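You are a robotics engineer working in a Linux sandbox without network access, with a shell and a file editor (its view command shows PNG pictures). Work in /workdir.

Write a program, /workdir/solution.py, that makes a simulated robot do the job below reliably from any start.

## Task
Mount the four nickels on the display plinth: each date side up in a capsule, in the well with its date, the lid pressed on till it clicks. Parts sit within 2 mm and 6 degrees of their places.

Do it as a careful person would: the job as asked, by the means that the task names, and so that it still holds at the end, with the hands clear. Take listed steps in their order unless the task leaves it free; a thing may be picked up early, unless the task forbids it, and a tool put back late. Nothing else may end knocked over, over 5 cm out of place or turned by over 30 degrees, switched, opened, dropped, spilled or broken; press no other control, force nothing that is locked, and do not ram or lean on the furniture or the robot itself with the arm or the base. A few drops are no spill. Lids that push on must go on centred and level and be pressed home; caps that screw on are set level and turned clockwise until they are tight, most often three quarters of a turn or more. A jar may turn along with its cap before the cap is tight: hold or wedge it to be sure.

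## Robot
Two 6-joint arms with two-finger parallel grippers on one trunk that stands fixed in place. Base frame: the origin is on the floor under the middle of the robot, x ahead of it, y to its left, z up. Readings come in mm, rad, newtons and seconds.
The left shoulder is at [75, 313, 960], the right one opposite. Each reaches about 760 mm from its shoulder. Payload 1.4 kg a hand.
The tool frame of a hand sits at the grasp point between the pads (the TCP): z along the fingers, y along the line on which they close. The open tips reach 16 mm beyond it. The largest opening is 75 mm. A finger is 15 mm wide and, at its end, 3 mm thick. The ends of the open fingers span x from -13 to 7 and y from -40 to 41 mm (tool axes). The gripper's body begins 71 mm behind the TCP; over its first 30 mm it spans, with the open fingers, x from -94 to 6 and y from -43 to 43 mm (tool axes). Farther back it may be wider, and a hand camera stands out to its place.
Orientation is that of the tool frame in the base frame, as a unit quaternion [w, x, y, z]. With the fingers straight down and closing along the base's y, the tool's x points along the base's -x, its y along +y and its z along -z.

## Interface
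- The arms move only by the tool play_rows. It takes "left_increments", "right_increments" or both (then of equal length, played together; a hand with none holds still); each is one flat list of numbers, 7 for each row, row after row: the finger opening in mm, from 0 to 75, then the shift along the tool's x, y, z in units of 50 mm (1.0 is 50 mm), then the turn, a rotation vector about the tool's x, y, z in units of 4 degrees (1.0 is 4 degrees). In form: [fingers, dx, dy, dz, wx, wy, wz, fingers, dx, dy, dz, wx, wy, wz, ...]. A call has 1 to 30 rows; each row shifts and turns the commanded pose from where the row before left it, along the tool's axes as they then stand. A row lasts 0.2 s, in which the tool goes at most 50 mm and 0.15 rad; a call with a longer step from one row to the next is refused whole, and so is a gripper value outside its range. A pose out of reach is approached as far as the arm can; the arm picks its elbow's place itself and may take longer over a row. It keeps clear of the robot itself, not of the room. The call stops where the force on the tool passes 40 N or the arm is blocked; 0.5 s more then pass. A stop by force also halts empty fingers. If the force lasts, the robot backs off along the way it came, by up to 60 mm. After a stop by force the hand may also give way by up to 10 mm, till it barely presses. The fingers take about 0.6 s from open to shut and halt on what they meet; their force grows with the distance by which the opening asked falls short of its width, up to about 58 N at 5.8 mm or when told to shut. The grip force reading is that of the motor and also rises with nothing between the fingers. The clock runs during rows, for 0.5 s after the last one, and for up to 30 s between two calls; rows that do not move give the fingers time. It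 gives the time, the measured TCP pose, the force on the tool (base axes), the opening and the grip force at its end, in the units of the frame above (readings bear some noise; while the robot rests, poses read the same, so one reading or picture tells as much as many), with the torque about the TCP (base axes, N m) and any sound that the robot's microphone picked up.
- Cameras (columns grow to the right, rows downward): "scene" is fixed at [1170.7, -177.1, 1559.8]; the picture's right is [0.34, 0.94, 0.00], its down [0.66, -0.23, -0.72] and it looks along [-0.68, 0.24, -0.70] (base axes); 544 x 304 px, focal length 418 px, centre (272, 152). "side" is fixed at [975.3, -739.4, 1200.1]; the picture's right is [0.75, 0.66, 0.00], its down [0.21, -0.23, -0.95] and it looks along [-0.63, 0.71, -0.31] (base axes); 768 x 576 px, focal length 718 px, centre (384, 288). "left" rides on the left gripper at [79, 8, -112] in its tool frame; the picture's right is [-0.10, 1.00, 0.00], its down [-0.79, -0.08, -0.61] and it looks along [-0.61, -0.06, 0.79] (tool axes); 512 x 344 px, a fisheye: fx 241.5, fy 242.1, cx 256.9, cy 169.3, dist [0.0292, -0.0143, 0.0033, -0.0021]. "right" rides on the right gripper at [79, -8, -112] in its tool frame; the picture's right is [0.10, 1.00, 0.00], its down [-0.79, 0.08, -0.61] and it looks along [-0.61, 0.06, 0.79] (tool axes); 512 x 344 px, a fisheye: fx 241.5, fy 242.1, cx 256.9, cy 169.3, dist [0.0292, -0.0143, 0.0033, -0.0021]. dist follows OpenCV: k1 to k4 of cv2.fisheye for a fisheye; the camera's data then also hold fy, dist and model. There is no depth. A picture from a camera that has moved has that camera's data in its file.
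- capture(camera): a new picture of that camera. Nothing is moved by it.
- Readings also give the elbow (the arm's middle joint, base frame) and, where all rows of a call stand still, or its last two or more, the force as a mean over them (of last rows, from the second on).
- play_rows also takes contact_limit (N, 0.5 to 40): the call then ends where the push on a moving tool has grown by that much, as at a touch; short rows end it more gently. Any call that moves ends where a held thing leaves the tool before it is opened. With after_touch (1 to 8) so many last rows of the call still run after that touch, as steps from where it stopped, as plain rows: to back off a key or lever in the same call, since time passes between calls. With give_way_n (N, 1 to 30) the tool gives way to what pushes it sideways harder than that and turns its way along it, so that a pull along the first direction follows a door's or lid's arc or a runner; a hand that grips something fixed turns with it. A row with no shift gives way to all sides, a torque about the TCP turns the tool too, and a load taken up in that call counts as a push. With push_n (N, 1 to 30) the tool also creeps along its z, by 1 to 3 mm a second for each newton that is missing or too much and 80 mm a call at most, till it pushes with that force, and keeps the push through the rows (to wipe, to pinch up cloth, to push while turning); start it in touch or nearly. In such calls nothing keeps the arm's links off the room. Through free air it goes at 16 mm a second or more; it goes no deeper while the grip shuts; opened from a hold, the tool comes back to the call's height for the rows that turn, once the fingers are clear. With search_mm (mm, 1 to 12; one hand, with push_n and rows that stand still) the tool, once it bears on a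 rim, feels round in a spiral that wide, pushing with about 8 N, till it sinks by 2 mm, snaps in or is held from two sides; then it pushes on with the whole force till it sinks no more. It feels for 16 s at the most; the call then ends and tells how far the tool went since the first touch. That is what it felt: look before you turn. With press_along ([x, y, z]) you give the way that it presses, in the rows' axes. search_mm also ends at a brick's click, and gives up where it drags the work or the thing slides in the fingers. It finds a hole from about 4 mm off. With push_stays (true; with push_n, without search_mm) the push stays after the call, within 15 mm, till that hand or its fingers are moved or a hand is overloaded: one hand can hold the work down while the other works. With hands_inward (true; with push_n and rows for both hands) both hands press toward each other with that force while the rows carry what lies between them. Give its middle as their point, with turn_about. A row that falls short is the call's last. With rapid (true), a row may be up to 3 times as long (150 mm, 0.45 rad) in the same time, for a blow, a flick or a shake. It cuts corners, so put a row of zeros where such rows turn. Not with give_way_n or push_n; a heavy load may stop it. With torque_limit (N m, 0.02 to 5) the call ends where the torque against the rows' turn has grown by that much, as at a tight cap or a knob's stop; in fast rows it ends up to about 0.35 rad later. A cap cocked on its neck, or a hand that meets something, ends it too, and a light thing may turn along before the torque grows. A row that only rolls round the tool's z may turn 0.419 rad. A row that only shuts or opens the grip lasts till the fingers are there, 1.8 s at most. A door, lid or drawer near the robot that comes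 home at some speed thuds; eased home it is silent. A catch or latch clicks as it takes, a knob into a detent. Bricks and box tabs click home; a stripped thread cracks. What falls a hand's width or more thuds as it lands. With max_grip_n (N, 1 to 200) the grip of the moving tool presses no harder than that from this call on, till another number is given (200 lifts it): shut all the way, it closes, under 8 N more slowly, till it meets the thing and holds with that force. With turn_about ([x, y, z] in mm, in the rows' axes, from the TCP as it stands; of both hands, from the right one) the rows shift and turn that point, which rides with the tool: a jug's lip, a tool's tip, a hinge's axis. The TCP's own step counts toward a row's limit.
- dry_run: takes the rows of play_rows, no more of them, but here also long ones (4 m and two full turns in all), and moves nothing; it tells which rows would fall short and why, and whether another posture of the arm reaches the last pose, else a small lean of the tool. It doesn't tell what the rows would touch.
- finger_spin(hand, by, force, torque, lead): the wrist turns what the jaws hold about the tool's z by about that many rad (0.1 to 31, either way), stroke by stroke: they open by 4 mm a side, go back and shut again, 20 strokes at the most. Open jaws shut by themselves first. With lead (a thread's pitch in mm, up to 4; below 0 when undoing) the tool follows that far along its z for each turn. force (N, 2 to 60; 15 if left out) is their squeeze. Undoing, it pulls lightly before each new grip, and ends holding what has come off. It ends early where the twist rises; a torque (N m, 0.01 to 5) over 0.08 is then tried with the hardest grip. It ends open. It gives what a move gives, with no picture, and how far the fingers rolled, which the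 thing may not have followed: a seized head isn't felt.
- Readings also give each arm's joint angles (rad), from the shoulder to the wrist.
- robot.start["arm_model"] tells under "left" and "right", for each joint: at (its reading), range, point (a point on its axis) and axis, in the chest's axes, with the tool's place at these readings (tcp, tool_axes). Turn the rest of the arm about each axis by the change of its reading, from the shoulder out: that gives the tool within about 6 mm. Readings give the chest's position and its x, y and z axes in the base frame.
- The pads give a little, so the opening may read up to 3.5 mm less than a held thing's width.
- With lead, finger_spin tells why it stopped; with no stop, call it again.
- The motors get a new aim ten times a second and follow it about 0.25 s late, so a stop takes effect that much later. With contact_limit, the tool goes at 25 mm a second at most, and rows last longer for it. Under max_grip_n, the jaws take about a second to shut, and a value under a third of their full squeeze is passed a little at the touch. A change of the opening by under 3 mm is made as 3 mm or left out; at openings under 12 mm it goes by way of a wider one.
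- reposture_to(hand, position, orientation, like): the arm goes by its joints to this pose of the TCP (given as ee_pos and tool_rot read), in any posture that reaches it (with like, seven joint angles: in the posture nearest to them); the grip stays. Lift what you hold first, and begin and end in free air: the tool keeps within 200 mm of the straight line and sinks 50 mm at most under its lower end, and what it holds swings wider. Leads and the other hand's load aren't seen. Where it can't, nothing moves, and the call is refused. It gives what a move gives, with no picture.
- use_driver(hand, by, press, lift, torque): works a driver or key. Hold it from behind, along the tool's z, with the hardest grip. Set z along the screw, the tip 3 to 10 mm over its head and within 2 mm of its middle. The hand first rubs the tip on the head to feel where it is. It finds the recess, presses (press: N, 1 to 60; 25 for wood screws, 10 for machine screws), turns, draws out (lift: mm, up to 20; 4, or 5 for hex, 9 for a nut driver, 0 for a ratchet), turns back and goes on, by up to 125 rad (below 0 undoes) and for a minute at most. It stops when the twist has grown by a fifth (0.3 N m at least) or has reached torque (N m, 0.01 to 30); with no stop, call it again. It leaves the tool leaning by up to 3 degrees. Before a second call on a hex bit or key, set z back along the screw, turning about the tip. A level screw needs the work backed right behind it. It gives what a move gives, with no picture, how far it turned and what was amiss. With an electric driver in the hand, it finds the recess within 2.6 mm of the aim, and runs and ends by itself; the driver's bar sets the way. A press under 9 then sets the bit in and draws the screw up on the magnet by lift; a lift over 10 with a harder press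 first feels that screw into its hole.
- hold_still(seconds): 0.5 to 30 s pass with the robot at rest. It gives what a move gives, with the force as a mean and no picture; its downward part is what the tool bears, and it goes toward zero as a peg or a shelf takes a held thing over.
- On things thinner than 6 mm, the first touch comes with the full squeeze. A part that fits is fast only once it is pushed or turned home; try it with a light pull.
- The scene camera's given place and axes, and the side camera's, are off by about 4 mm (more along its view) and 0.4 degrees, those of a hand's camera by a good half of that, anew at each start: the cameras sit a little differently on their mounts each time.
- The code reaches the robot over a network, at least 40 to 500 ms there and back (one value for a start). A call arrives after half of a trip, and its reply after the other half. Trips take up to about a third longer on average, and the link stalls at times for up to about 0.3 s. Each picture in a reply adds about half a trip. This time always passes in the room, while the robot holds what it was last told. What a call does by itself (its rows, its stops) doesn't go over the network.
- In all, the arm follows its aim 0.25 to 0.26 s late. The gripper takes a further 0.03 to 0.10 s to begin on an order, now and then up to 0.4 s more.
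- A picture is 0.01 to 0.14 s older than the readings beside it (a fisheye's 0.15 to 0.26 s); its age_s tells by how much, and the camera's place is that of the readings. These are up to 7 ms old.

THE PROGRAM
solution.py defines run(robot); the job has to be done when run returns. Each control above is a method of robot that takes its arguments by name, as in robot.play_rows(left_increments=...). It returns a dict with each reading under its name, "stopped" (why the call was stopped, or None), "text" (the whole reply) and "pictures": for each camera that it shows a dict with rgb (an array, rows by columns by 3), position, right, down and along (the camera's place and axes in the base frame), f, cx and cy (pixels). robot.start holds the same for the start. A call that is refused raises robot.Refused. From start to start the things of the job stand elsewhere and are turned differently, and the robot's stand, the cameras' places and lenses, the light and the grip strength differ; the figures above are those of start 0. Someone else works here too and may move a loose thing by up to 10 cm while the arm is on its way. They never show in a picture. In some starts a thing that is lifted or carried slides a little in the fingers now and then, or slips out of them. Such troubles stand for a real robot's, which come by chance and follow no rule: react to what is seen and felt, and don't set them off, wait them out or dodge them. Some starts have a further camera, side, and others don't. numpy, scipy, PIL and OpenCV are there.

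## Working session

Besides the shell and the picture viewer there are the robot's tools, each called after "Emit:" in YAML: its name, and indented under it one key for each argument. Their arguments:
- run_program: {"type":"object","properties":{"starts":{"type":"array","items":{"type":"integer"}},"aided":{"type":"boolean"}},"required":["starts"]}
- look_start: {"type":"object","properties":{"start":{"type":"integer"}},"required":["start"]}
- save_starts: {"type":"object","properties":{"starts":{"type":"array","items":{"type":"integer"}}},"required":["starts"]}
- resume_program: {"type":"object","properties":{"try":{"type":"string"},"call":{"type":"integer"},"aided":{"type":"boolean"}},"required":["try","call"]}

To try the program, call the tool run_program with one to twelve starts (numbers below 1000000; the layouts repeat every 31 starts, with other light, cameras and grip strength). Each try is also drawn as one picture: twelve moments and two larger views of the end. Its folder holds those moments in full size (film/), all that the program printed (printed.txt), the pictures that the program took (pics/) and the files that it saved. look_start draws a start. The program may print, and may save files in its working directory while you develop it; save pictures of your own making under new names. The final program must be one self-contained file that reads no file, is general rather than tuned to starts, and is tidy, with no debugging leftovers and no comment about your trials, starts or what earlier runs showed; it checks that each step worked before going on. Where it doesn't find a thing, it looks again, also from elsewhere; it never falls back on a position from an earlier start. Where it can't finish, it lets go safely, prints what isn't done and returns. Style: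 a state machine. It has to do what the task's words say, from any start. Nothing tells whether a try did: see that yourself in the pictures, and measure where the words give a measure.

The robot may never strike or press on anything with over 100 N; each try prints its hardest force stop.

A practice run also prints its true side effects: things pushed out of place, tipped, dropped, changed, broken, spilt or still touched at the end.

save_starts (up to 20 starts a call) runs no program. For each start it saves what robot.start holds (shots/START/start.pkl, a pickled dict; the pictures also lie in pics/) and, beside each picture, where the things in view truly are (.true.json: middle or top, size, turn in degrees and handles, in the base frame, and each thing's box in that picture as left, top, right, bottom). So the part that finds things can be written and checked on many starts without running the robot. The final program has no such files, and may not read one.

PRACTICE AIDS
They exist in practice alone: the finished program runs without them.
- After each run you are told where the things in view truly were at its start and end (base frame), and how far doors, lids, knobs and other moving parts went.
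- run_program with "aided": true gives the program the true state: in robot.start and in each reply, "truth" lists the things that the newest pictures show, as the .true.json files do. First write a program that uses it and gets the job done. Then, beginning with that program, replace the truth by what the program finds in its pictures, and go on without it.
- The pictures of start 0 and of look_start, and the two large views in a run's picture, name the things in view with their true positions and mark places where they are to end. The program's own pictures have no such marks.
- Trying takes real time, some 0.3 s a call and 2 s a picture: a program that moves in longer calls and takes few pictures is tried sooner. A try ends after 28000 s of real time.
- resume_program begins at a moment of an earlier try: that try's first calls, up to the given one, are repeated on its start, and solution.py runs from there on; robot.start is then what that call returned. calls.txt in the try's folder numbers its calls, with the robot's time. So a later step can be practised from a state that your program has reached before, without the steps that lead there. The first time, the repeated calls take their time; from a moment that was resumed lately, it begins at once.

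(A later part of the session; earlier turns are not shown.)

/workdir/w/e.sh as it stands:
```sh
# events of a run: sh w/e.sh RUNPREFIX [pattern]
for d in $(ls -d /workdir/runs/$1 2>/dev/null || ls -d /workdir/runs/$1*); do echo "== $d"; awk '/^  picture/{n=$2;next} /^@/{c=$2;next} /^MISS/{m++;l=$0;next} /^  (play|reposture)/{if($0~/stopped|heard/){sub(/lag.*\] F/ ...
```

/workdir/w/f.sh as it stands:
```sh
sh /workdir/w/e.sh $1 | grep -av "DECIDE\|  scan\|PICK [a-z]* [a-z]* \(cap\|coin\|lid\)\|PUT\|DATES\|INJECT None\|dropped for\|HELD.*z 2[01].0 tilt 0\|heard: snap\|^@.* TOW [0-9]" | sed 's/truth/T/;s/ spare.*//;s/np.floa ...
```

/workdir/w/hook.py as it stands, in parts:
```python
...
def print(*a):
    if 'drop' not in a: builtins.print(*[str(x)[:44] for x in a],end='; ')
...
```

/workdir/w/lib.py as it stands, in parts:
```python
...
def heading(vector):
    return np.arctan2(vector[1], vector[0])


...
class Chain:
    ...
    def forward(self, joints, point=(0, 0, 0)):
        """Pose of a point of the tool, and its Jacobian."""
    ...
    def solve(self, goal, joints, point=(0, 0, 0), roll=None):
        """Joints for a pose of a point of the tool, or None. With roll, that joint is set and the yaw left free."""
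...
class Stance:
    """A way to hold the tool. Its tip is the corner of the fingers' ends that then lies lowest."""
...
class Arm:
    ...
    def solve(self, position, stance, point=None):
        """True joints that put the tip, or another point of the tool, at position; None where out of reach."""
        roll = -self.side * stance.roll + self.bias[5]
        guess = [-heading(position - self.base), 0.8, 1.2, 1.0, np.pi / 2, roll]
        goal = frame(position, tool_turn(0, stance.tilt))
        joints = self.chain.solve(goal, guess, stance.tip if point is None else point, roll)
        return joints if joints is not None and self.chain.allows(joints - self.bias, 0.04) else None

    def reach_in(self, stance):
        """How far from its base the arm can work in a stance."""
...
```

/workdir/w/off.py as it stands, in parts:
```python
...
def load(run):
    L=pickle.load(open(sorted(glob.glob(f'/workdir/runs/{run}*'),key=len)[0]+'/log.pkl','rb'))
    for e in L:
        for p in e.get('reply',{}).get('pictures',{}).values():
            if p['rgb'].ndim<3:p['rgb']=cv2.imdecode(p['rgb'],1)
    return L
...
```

View /workdir/w/m.png

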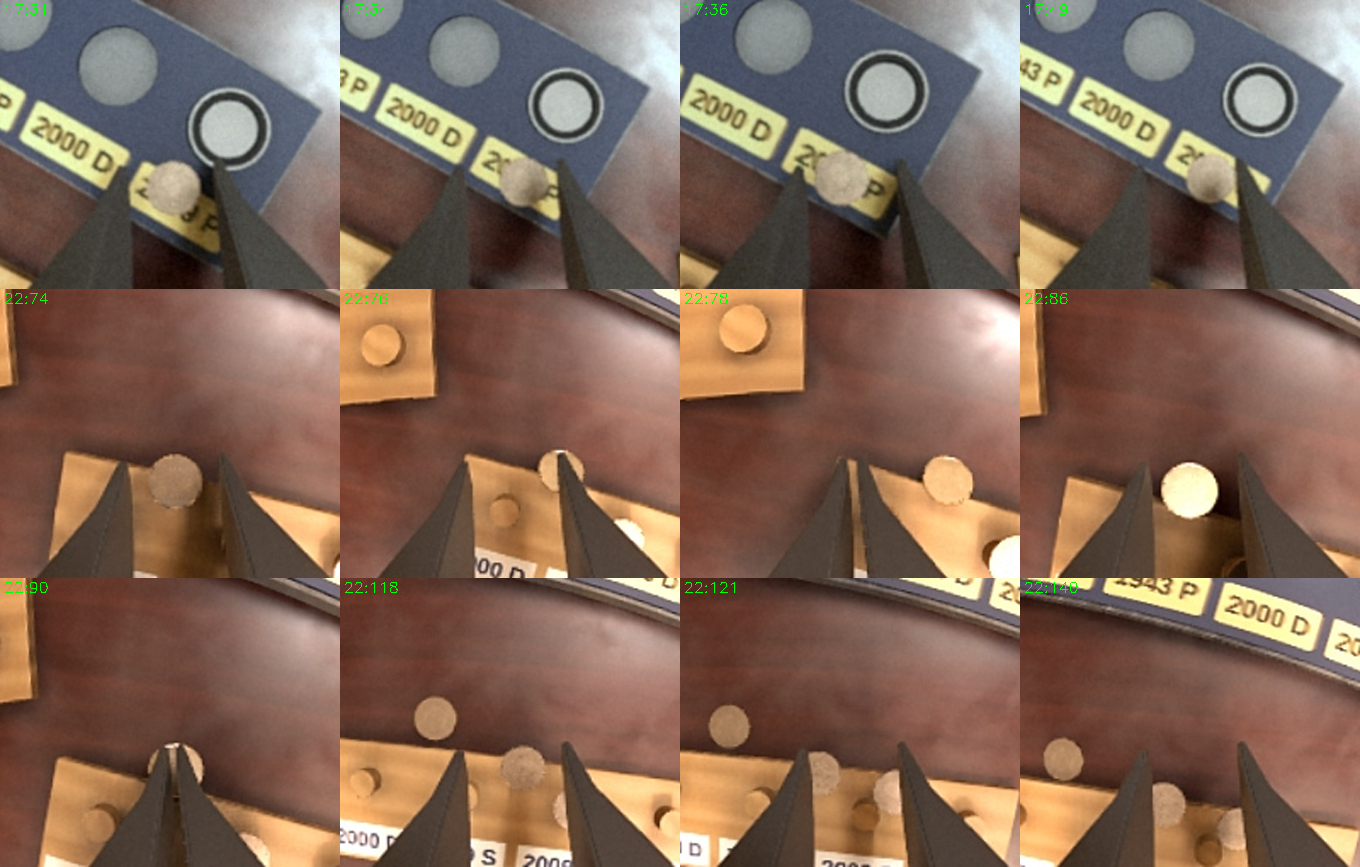

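```bash
cd /workdir; cat > w/g.sh <<'EOF'
# terse stray log: sh w/g.sh RUN
sh /workdir/w/f.sh $1 ${2:-120} | grep -av "CHECK.*True\|PRESS\|floor\|SHOVE\|  measure\|TROUBLE put drop\|SPOTS\|PINCH\|SLID\|FREE\|COCKED\|TIPPED\|AUDIT.*True \[-*0" | sed 's/ ([0-9]* \[.*//;s/ nickel//;s/PICK [a-z]* \([lr]\)[a-z]* table/P\1/;s/^@[0-9]*\/[0-9]*  FACE \([0-9.]*\) [0-9.]* \(.\).*/f\1\2/;s/\.0\([],]\)/\1/g;s/,//g;s/ \]/]/g;s/TROUBLE/!/;s/tilt /t/;s/^@[0-9]*\//#/;s/RUB \(\[[^]]*\]\) /R\1/;s/HELD \[[^]]*\]/H/' | awk '/INJECT|==/{printf "\n"} {printf "%s; ",$0}'
EOF
for s in 1 16 24 25 29; do sh w/g.sh 059_start$s; done
```

```text
== /workdir/runs/059_start1; 
#25 INJECT coin [347.9 32.9 802.4] coin [-31.8 36.8]; #27 FOUND [347.8 36.5 3.4] T shiny [357 38 765] t25; #27 Pr [347.8 36.5 3.4]; f0.3T; #31 R[28.8 0. 0.][27.9 -5.2 -3]; #31 Pr [368. 35.4 1.4]; #34 R[28.8 0. 0.][29.3 -2.5 -5.8]; #34 Pr [370.3 36.1 5]; f0.6F; f0.6F; #37 H 19.8 T shiny [388 41 761] t0; 
#54 INJECT capsule [476.3 52.6 795.5] plinth [-56.2 -5.8]; #57 FOUND [470.5 57.3 14.] T cap [475 58 781] t0; #57 Pr [470.5 57.3 14.]; #60 H 30.1 T cap [475 58 781] t0; 
#67 INJECT coin [481.1 10.6 778.8] plinth [-11.3 -5.8]; #70 FOUND [480. -0.7 15.6] T dark war [484 -3 779] t0; #70 Pr [480. -0.7 15.6]; f0.7F; #73 R[-10.3 -38.6 0.][-11.8 -36. -1.5]; #75 Pr [469.6 -27.1 16.2]; #78 H 0.0 T dark war [483 -3 779] t0; #78 ! pick the coin is not gripped; #82 FOUND [479.8 -0.8 16.4] T dark war [484 -3 779] t0; #84 Pr [479.8 -0.8 16.4]; f0.7F; #87 R[-27.1 27.1 0.][-25.4 26.0 -0.5]; #89 Pr [457.4 17.3 17.8]; #92 H 0.0 T dark war [465 24 779] t0; #92 ! pick the coin is not gripped; #95 FOUND [457.7 30.0 9.6] T dark war [463 29 779] t0; #97 Pr [457.7 30.0 9.6]; #100 R[-4.8 -8.3 0.][-2.9 -5.0 3.2]; #101 Pr [452.2 24.5 12.1]; f0.6F; #104 R[-4.8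 -8.3 0.][-4.2 -5.7 0]; #105 Pr [451.2 22.2 14.5]; #108 H 20.0 T dark war [459 26 779] t0; #112 CHECK coin False [0.1 0.2 0.] T dark war z 19.0 t0 [-1. 0.]; #113 R[-0.2 0.1 0.][-4.4 -1.2 -1]; 
#118 INJECT lid [473.0 8.0 774.1] plinth [-9.4 -12.6]; #123 FOUND [476.5 5.0 23] T lid [483 2 782] t6; #123 Pr [476.5 5.0 23]; #126 R[8.3 -4.8 0.][3.0 -10.2 -3.5]; #128 Pr [482.7 0.1 22.7]; #131 R[8.3 -4.8 0.][2.1 -10.1 -3.6]; #133 Pr [484.6 -0.1 22]; #136 R[8.3 -4.8 0.][6.8 -12.3 -4.6]; #138 Pr [487.2 -0.7 21.9]; #141 R[8.3 -4.8 0.][6.5 -12.3 -3.9]; #143 AUDIT lid True [-1. -0.7 -0.] T lid z 21.0 t0 [0. 1.]; #143 Pr [485.9 -0.3 21.7]; #146 FELT 5.0 False T lid [487 1 782] t7; #146 H 34.2 T lid [487 1 782] t7; #152 AUDIT lid True [-1.0 -0.7 -0.] T lid z 21.0 t0 [0. 1.]; 
#171 INJECT coin [463.3 -60.7 786.4] plinth [61.2 -25.6]; #174 FOUND [458.9 -63.1 16.5] T modern [463 -69 779] t0; 
== /workdir/runs/059_start16; 
#17 INJECT capsule [432.2 101.7 796.5] plinth [3.0 -46.2]; #19 FOUND [429.9 97.3 5.7] T cap [425 94 773] t46; #19 Pl [429.9 97.3 5.7]; #22 R[-24.9 14.4 0.][-23.7 16.6 -6]; #22 Pl [410.7 110.2 5.2]; #25 R[-9.2 2.4 0.][-10.4 4.2 -2.4]; #25 Pl [409.7 107.5 -2]; #28 H 30.0 T cap [407 104 763] t0; 
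#36 INJECT coin [453.5 42.5 789.2] plinth [60.3 -17.2]; #38 FOUND [450.3 34.2 14.9] T modern [442 30 779] t0; #38 Pl [450.3 34.2 14.9]; f0.7F; #41 R[-9.6 16.6 0.][-10.6 13.1 -1.6]; #42 Pl [441.9 48.7 18.5]; f0.7F; #45 R[-2.4 9.2 0.][-4.4 4.5 -0]; #46 Pl [443.6 53.2 16.6]; #49 R[-2.4 9.2 0.][-5.8 4.9 -3.6]; #50 Pl [444.6 52.8 20.2]; f0.7F; f0.7F; #53 R[0. 9.6 0.][-3.3 5.0 -0.8]; #54 Pl [445.6 55.3 17.8]; f0.7F; f0.7F; #57 H 19.8 T modern [440 43 779] t0; #115 CHECK coin False [-0.1 0.1 0.] T dark war z 19.0 t0 [-0.2 0.2]; #116 R[-0.1 -0.1 0.][-4.6 -1.1 -1.2]; #126 ! check the lid does not sit in its place; #126 Pl [498.5 127.3 18.5]; #129 R[13.5 13.5 0.][4.8 17.6 -4.8]; #131 Pl [510.1 136.2 23.4]; #134 R[13.5 13.5 0.][3.1 18.8 -5.2]; #136 Pl [509.4 137.5 24.3]; #139 R[16.6 9.6 0.][7.5 14.7 -5.8]; #141 Pl [511.7 136.0 24.4]; #144 R[13.5 13.5 0.][2.5 20.0 -6.1]; #145 AUDIT capsule False [0.4 -0.4 -0.] T cap z 18.0 t0 [-0.4 1.2]; #147 Pl [509.0 138.3 24.7]; #150 FELT 6.4 False T lid [492 121 782] t8; #150 H 34.2 T lid [492 121 782] t8; 
#171 INJECT coin [348.8 143.3 797.8] coin [-31.7 31.9]; #173 FOUND [350.4 140.6 8.4] T old [341 136 769] t0; 
== /workdir/runs/059_start24; 
#23 INJECT capsule [548.1 61.6 773.4] plinth [49.8 3.1]; #25 FOUND [551.5 70.5 14.7] T cap [543 74 781] t0; #25 Pl [551.5 70.5 14.7]; #28 H 30.1 T cap [543 74 781] t0; 
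#37 INJECT coin [539.6 52.2 779.1] plinth [58.4 -6.9]; #50 ! seek the coin is not found; #64 ! seek the coin is not found; 
#74 INJECT coin [425.3 173.5 813.3] coin [-62.3 23.4]; #76 FOUND [417.8 178.2 8.5] T shiny [412 182 776] t46; #76 Pl [417.8 178.2 8.5]; #79 H 13.9 T shiny [412 182 776] t46; #79 ! pick the coin is not gripped; #83 FOUND [429.3 165.7 4] T shiny [422 168 769] t180; #83 Pl [429.3 165.7 4]; f0.3T; #86 R[7.4 -27.8 0.][-0.8 -22.9 -0.5]; #86 Pl [436.6 146.5 7.]; #89 R[24.9 -14.4 0.][23.4 -18.8 -2.1]; #89 Pl [455.6 149.7 8.3]; f0.3T; #92 R[24.9 -14.4 0.][20.6 -18.7 -3.3]; #92 Pl [453.0 149.7 7]; f0.3T; #95 R[24.9 -14.4 0.][20.5 -18.8 -3.5]; #95 Pl [452.8 149.9 6.7]; f0.3T; #97 ! pick the hand does not settle; #97 Pl [436.5 160.0 2.3]; f0.3T; f0.3T; #100 H 0.0 T shiny [433 167 765] t156; #100 ! pick the coin is not gripped; #103 FOUND [454.9 146.4 -3.3] T shiny [434 167 761] t180; #103 Pl [454.9 146.4 -3.3]; f0.3T; #106 R[10.3 38.6 0.][10.0 39.5 1.3]; #106 Pl [458.2 179.5 0.2]; f0.3T; #109 R[20. 34.6 0.][13.3 36.9 0.8]; #147 H 12.1 T old z 9.0 t180; #147 ! pick the coin is not gripped; #149 FOUND [471.9 228.1 -3.9] T shiny [462 235 761] t180; #149 Pl [471.9 228.1 -3.9]; #152 R[34.6 20. 0.][29.4 19.8 -0.2]; #152 Pl [497.0 242.2 -0.5]; #155 R[6.7 6.7 0.][0.6 8.4 0.7]; #155 Pl [509.3 254.1 -2.6]; #158 H 19.8 T shiny [500 260 761] t180; 
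#158 INJECT coin [536.2 202.1 777.8] plinth [-94.0 0.5]; #161 FOUND [537.9 207.3 14.6] T shiny [526 214 779] t180; #161 Pl [537.9 207.3 14.6]; #164 R[-20. -34.6 0.][-19.7 -30.6 0]; #165 Pl [522.8 184.3 16.3]; #168 R[-13.5 -13.5 0.][-15.9 -11.6 -2.2]; #169 Pl [512.3 175.8 18.3]; #172 H 19.8 T shiny [502 182 779] t180; 
== /workdir/runs/059_start25; 
#15 INJECT capsule [398.9 217.5 795.6] coin [-107.6 37.3]; #17 FOUND [407.8 222.0 -5.6] T cap [411 231 763] t0; #17 Pl [407.8 222.0 -5.6]; #20 H 30.4 T cap [411 231 763] t0; 
#29 INJECT coin [479.6 13.8 784.5] plinth [-37.2 49.2]; #35 FOUND [470.0 18.5 -1.7] T dark war [479 22 761] t180; #35 Pl [470.0 18.5 -1.7]; #36 ! pick the hand does not settle; #38 Pl [470.0 16.9 -3.9]; #39 ! pick the hand does not settle; #40 Pl [470.5 16.3 -1.3]; f0.2T; #43 R[-16.6 9.6 0.][-15.1 9.5 0.7]; #44 Pl [461.7 24.5 -0.5]; f0.2T; #47 R[-2.4 9.2 0.][-3.1 5.6 0.6]; #48 Pl [462.3 33.9 0.1]; f0.2T; f0.2T; #51 H 0.0 T dark war [469 34 761] t180; #51 ! pick the coin is not gripped; #58 FOUND [472.5 37.6 -2.6] T dark war [480 42 761] t180; #59 Pl [472.5 37.6 -2.6]; f0.1T; #62 R[-9.6 16.6 0.][-11.0 13.8 -0.1]; #63 Pl [468.9 49.3 0.2]; f0.2T; f0.2T; #66 H 19.9 T dark war [474 53 761] t180; #80 FOUND [446.0 164.4 7] T dark war [447 171 761] t0; #80 Pl [446.0 164.4 7]; f0.6F; f0.7F; #83 H 19.9 T dark war [447 171 761] t0; 
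#111 INJECT coin [506.7 77.7 781.7] plinth [35.3 40]; #113 FOUND [400.4 110.4 -4.6] T shiny [402 114 761] t180; #113 Pl [400.4 110.4 -4.6]; f0.2T; #116 R[38.4 0. 0.][34.9 -0.8 1.]; #116 Pl [430.6 106.9 1]; f0.3T; f0.3T; #119 H 19.9 T shiny [437 113 761] t180; #130 FOUND [449.7 162.6 -5.7] T shiny [449 172 761] t0; #130 Pl [449.7 162.6 -5.7]; f0.5F; f0.6F; #133 H 19.9 T shiny [449 172 761] t0;      play l 934.9 tip [444.1 165.0 778.7] F [0.1 -0.1 -0.9] op 5.6 0.0 stopped in row 5 (left hand): the held thing le; #133 ! pick stopped in row 5 (left hand): the held thing left the tool; the commanded pose is now the measured; #140 FOUND [453.0 172.9 -5.4] T shiny [454 180 761] t0; #140 Pl [453.0 172.9 -5.4]; f0.6F; f0.6F; #143 H 19.9 T shiny [454 180 761] t0; 
#170 INJECT coin [539.9 123.6 778.9] plinth [85.7 18.1]; #176 FOUND [502.3 132.4 -0.2] T modern [510 137 761] t180; 
== /workdir/runs/059_start29; 
#22 INJECT coin [529.7 16.7 782.2] plinth [-3.6 -6.8]; #24 FOUND [530.2 8.4 14.4] T dark war [520 9 779] t0; #24 Pl [530.2 8.4 14.4]; f0.7F; f0.7F; #27 H 19.8 T dark war [520 9 779] t0; 
#43 INJECT coin [438.8 42.1 803.7] coin [-31.2 30.1]; #45 FOUND [453.1 38.4 5] T old [444 39 761] t0; #45 Pl [453.1 38.4 5]; f0.4F; #48 R[20. 34.6 0.][11.2 28.8 -2.2]; #48 Pl [467.3 64.6 0.4]; #51 H 0.0 T old [444 39 761] t0; #51 ! pick the coin is not gripped; #54 FOUND [453.0 39.6 5.5] T old [444 39 761] t0; #54 Pl [453.0 39.6 5.5]; #57 R[20. 34.6 0.][9.1 28.2 -3.7]; #57 Pl [467.5 64.6 2.4]; f0.5F; #60 R[20. 34.6 0.][10.1 28.6 -2.1]; #60 Pl [466.6 64.0 1.5]; f0.7F; #63 R[20. 34.6 0.][8.9 28.9 -2.3]; #63 Pl [466.3 65.1 1.4]; f0.7F; #66 R[20. 34.6 0.][11.6 32.7 -1.9]; #66 Pl [466.7 64.9 1.4]; #69 H 10.9 T old [445 39 761] t0; #69 ! pick the coin is not gripped; #71 FOUND [458.6 34.5 1.6] T old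 [448 37 761] t0; #71 Pl [458.6 34.5 1.6]; f0.6F; #75 R[10.3 38.6 0.][4.3 29.6 -2.2]; #75 Pl [464.1 63.5 1]; #78 H 0.0 T old [448 37 761] t0; #78 ! pick the coin is not gripped; #81 FOUND [458.0 28.9 0.4] T old [448 37 761] t0; 
#91 INJECT coin [494.0 8.7 781.2] plinth [15.3 -37.3]; #97 FOUND [459.0 8.3 -3.6] T shiny [451 10 761] t0; #108 H 30.4 T cap z 22.0 t0; 
#116 INJECT coin [484.0 -56.9 786.2] plinth [74.4 -19.3]; #118 FOUND [478.2 -52.2 18.4] T modern [478 -50 779] t0; #118 Pr [478.2 -52.2 18.4]; f0.6F; #121 R[-4.8 -8.3 0.][-6.3 -9.1 -4.2]; #122 Pr [475.0 -57.2 20.2]; #125 H 0.0 T modern [475 -53 779] t0; #125 ! pick the coin is not gripped; #128 FOUND [475.7 -55.9 14.1] T modern [475 -53 779] t0; #129 Pr [475.7 -55.9 14.1]; #132 H 19.8 T modern [475 -53 779] t0; #163 Pr [458.0 28.9 0.4]; f0.6F; #166 R[10.3 38.6 0.][8.7 36.2 -0.8]; #166 Pr [459.0 8.3 -3.6]; #169 H 0.0 T shiny [451 10 761] t0; #169 ! pick the coin is not gripped; #171 FOUND [452.8 6.6 -3.6] T shiny [447 10 761] t0; 
```

```bash
cd /workdir/w; cat > t1.py <<'EOF'
from lib import *
import pickle
job=pickle.load(open('/workdir/runs/059_start22/job228.pkl','rb'))
a=job.arms[0];print(a.chain.limits.T,a.base,a.bias, job.arms[1].bias)
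for t in (15,0,-13,-26):
    print(t,[ (r,round(a.reach_in(Stance(t,r))), ) for r in (-2.4,-2,-1.5,-1,-.5,0,.5,1,1.5,2,2.4)])
    out=[]
    for r in (-2.4,-2,-1.5,-1,-.5,0,.5,1,1.5,2,2.4):
        j=a.solve(a.base*(1,1,0)+(400,0,770),Stance(t,r))
        out.append(None if j is None else (round(np.degrees(heading(a.chain.forward(j)[0][:3,0]))),round(j[3],1).item(),round(j[4],1).item()))
    print('  ',out)
EOF
python t1.py
```

```text
[[-2.58 -1.54  0.03 -1.54  0.03 -2.06]
 [ 3.02  2.06  3.05  1.54  3.11  2.06]] [ 60.06 299.79 919.  ] [ 0.    0.    0.02 -0.03 -0.04  0.01] [0. 0. 0. 0. 0. 0.]
15 [(-2.4, 438), (-2, 506), (-1.5, 519), (-1, 528), (-0.5, 534), (0, 536), (0.5, 534), (1, 528), (1.5, 519), (2, 507), (2.4, 438)]
   [None, (-65, 0.9, 1.8), (-93, 0.8, 1.8), (-121, 0.6, 1.8), (-150, 0.5, 1.7), (-179, 0.5, 1.6), (151, 0.5, 1.4), (122, 0.6, 1.4), (94, 0.8, 1.3), (67, 0.9, 1.3), None]
0 [(-2.4, 438), (-2, 539), (-1.5, 518), (-1, 497), (-0.5, 481), (0, 475), (0.5, 481), (1, 496), (1.5, 517), (2, 539), (2.4, 438)]
   [None, (-59, 0.7, 1.6), (-87, 0.8, 1.6), (-117, 0.8, 1.6), (-148, 0.9, 1.6), (-179, 0.9, 1.6), (149, 0.9, 1.6), (118, 0.8, 1.6), (88, 0.8, 1.6), (60, 0.7, 1.6), None]
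-13 [(-2.4, 438), (-2, 564), (-1.5, 520), (-1, 473), (-0.5, 438), (0, 438), (0.5, 438), (1, 471), (1.5, 519), (2, 562), (2.4, 438)]
   [None, (-55, 0.5, 1.4), (-82, 0.7, 1.3), (-112, 1.0, 1.4), (-145, 1.2, 1.5), (-179, 1.3, 1.6), (146, 1.2, 1.7), (113, 1.0, 1.8), (83, 0.7, 1.8), (56, 0.5, 1.8), None]
-26 [(-2.4, 438), (-2, 589), (-1.5, 526), (-1, 454), (-0.5, 438), (0, 438), (0.5, 438), (1, 450), (1.5, 524), (2, 586), (2.4, 438)]
   [None, (-52, 0.3, 1.2), (-77, 0.7, 1.1), (-105, 1.1, 1.2), None, None, None, (106, 1.1, 2.0), (78, 0.7, 2.0), (53, 0.3, 2.0), None]
```

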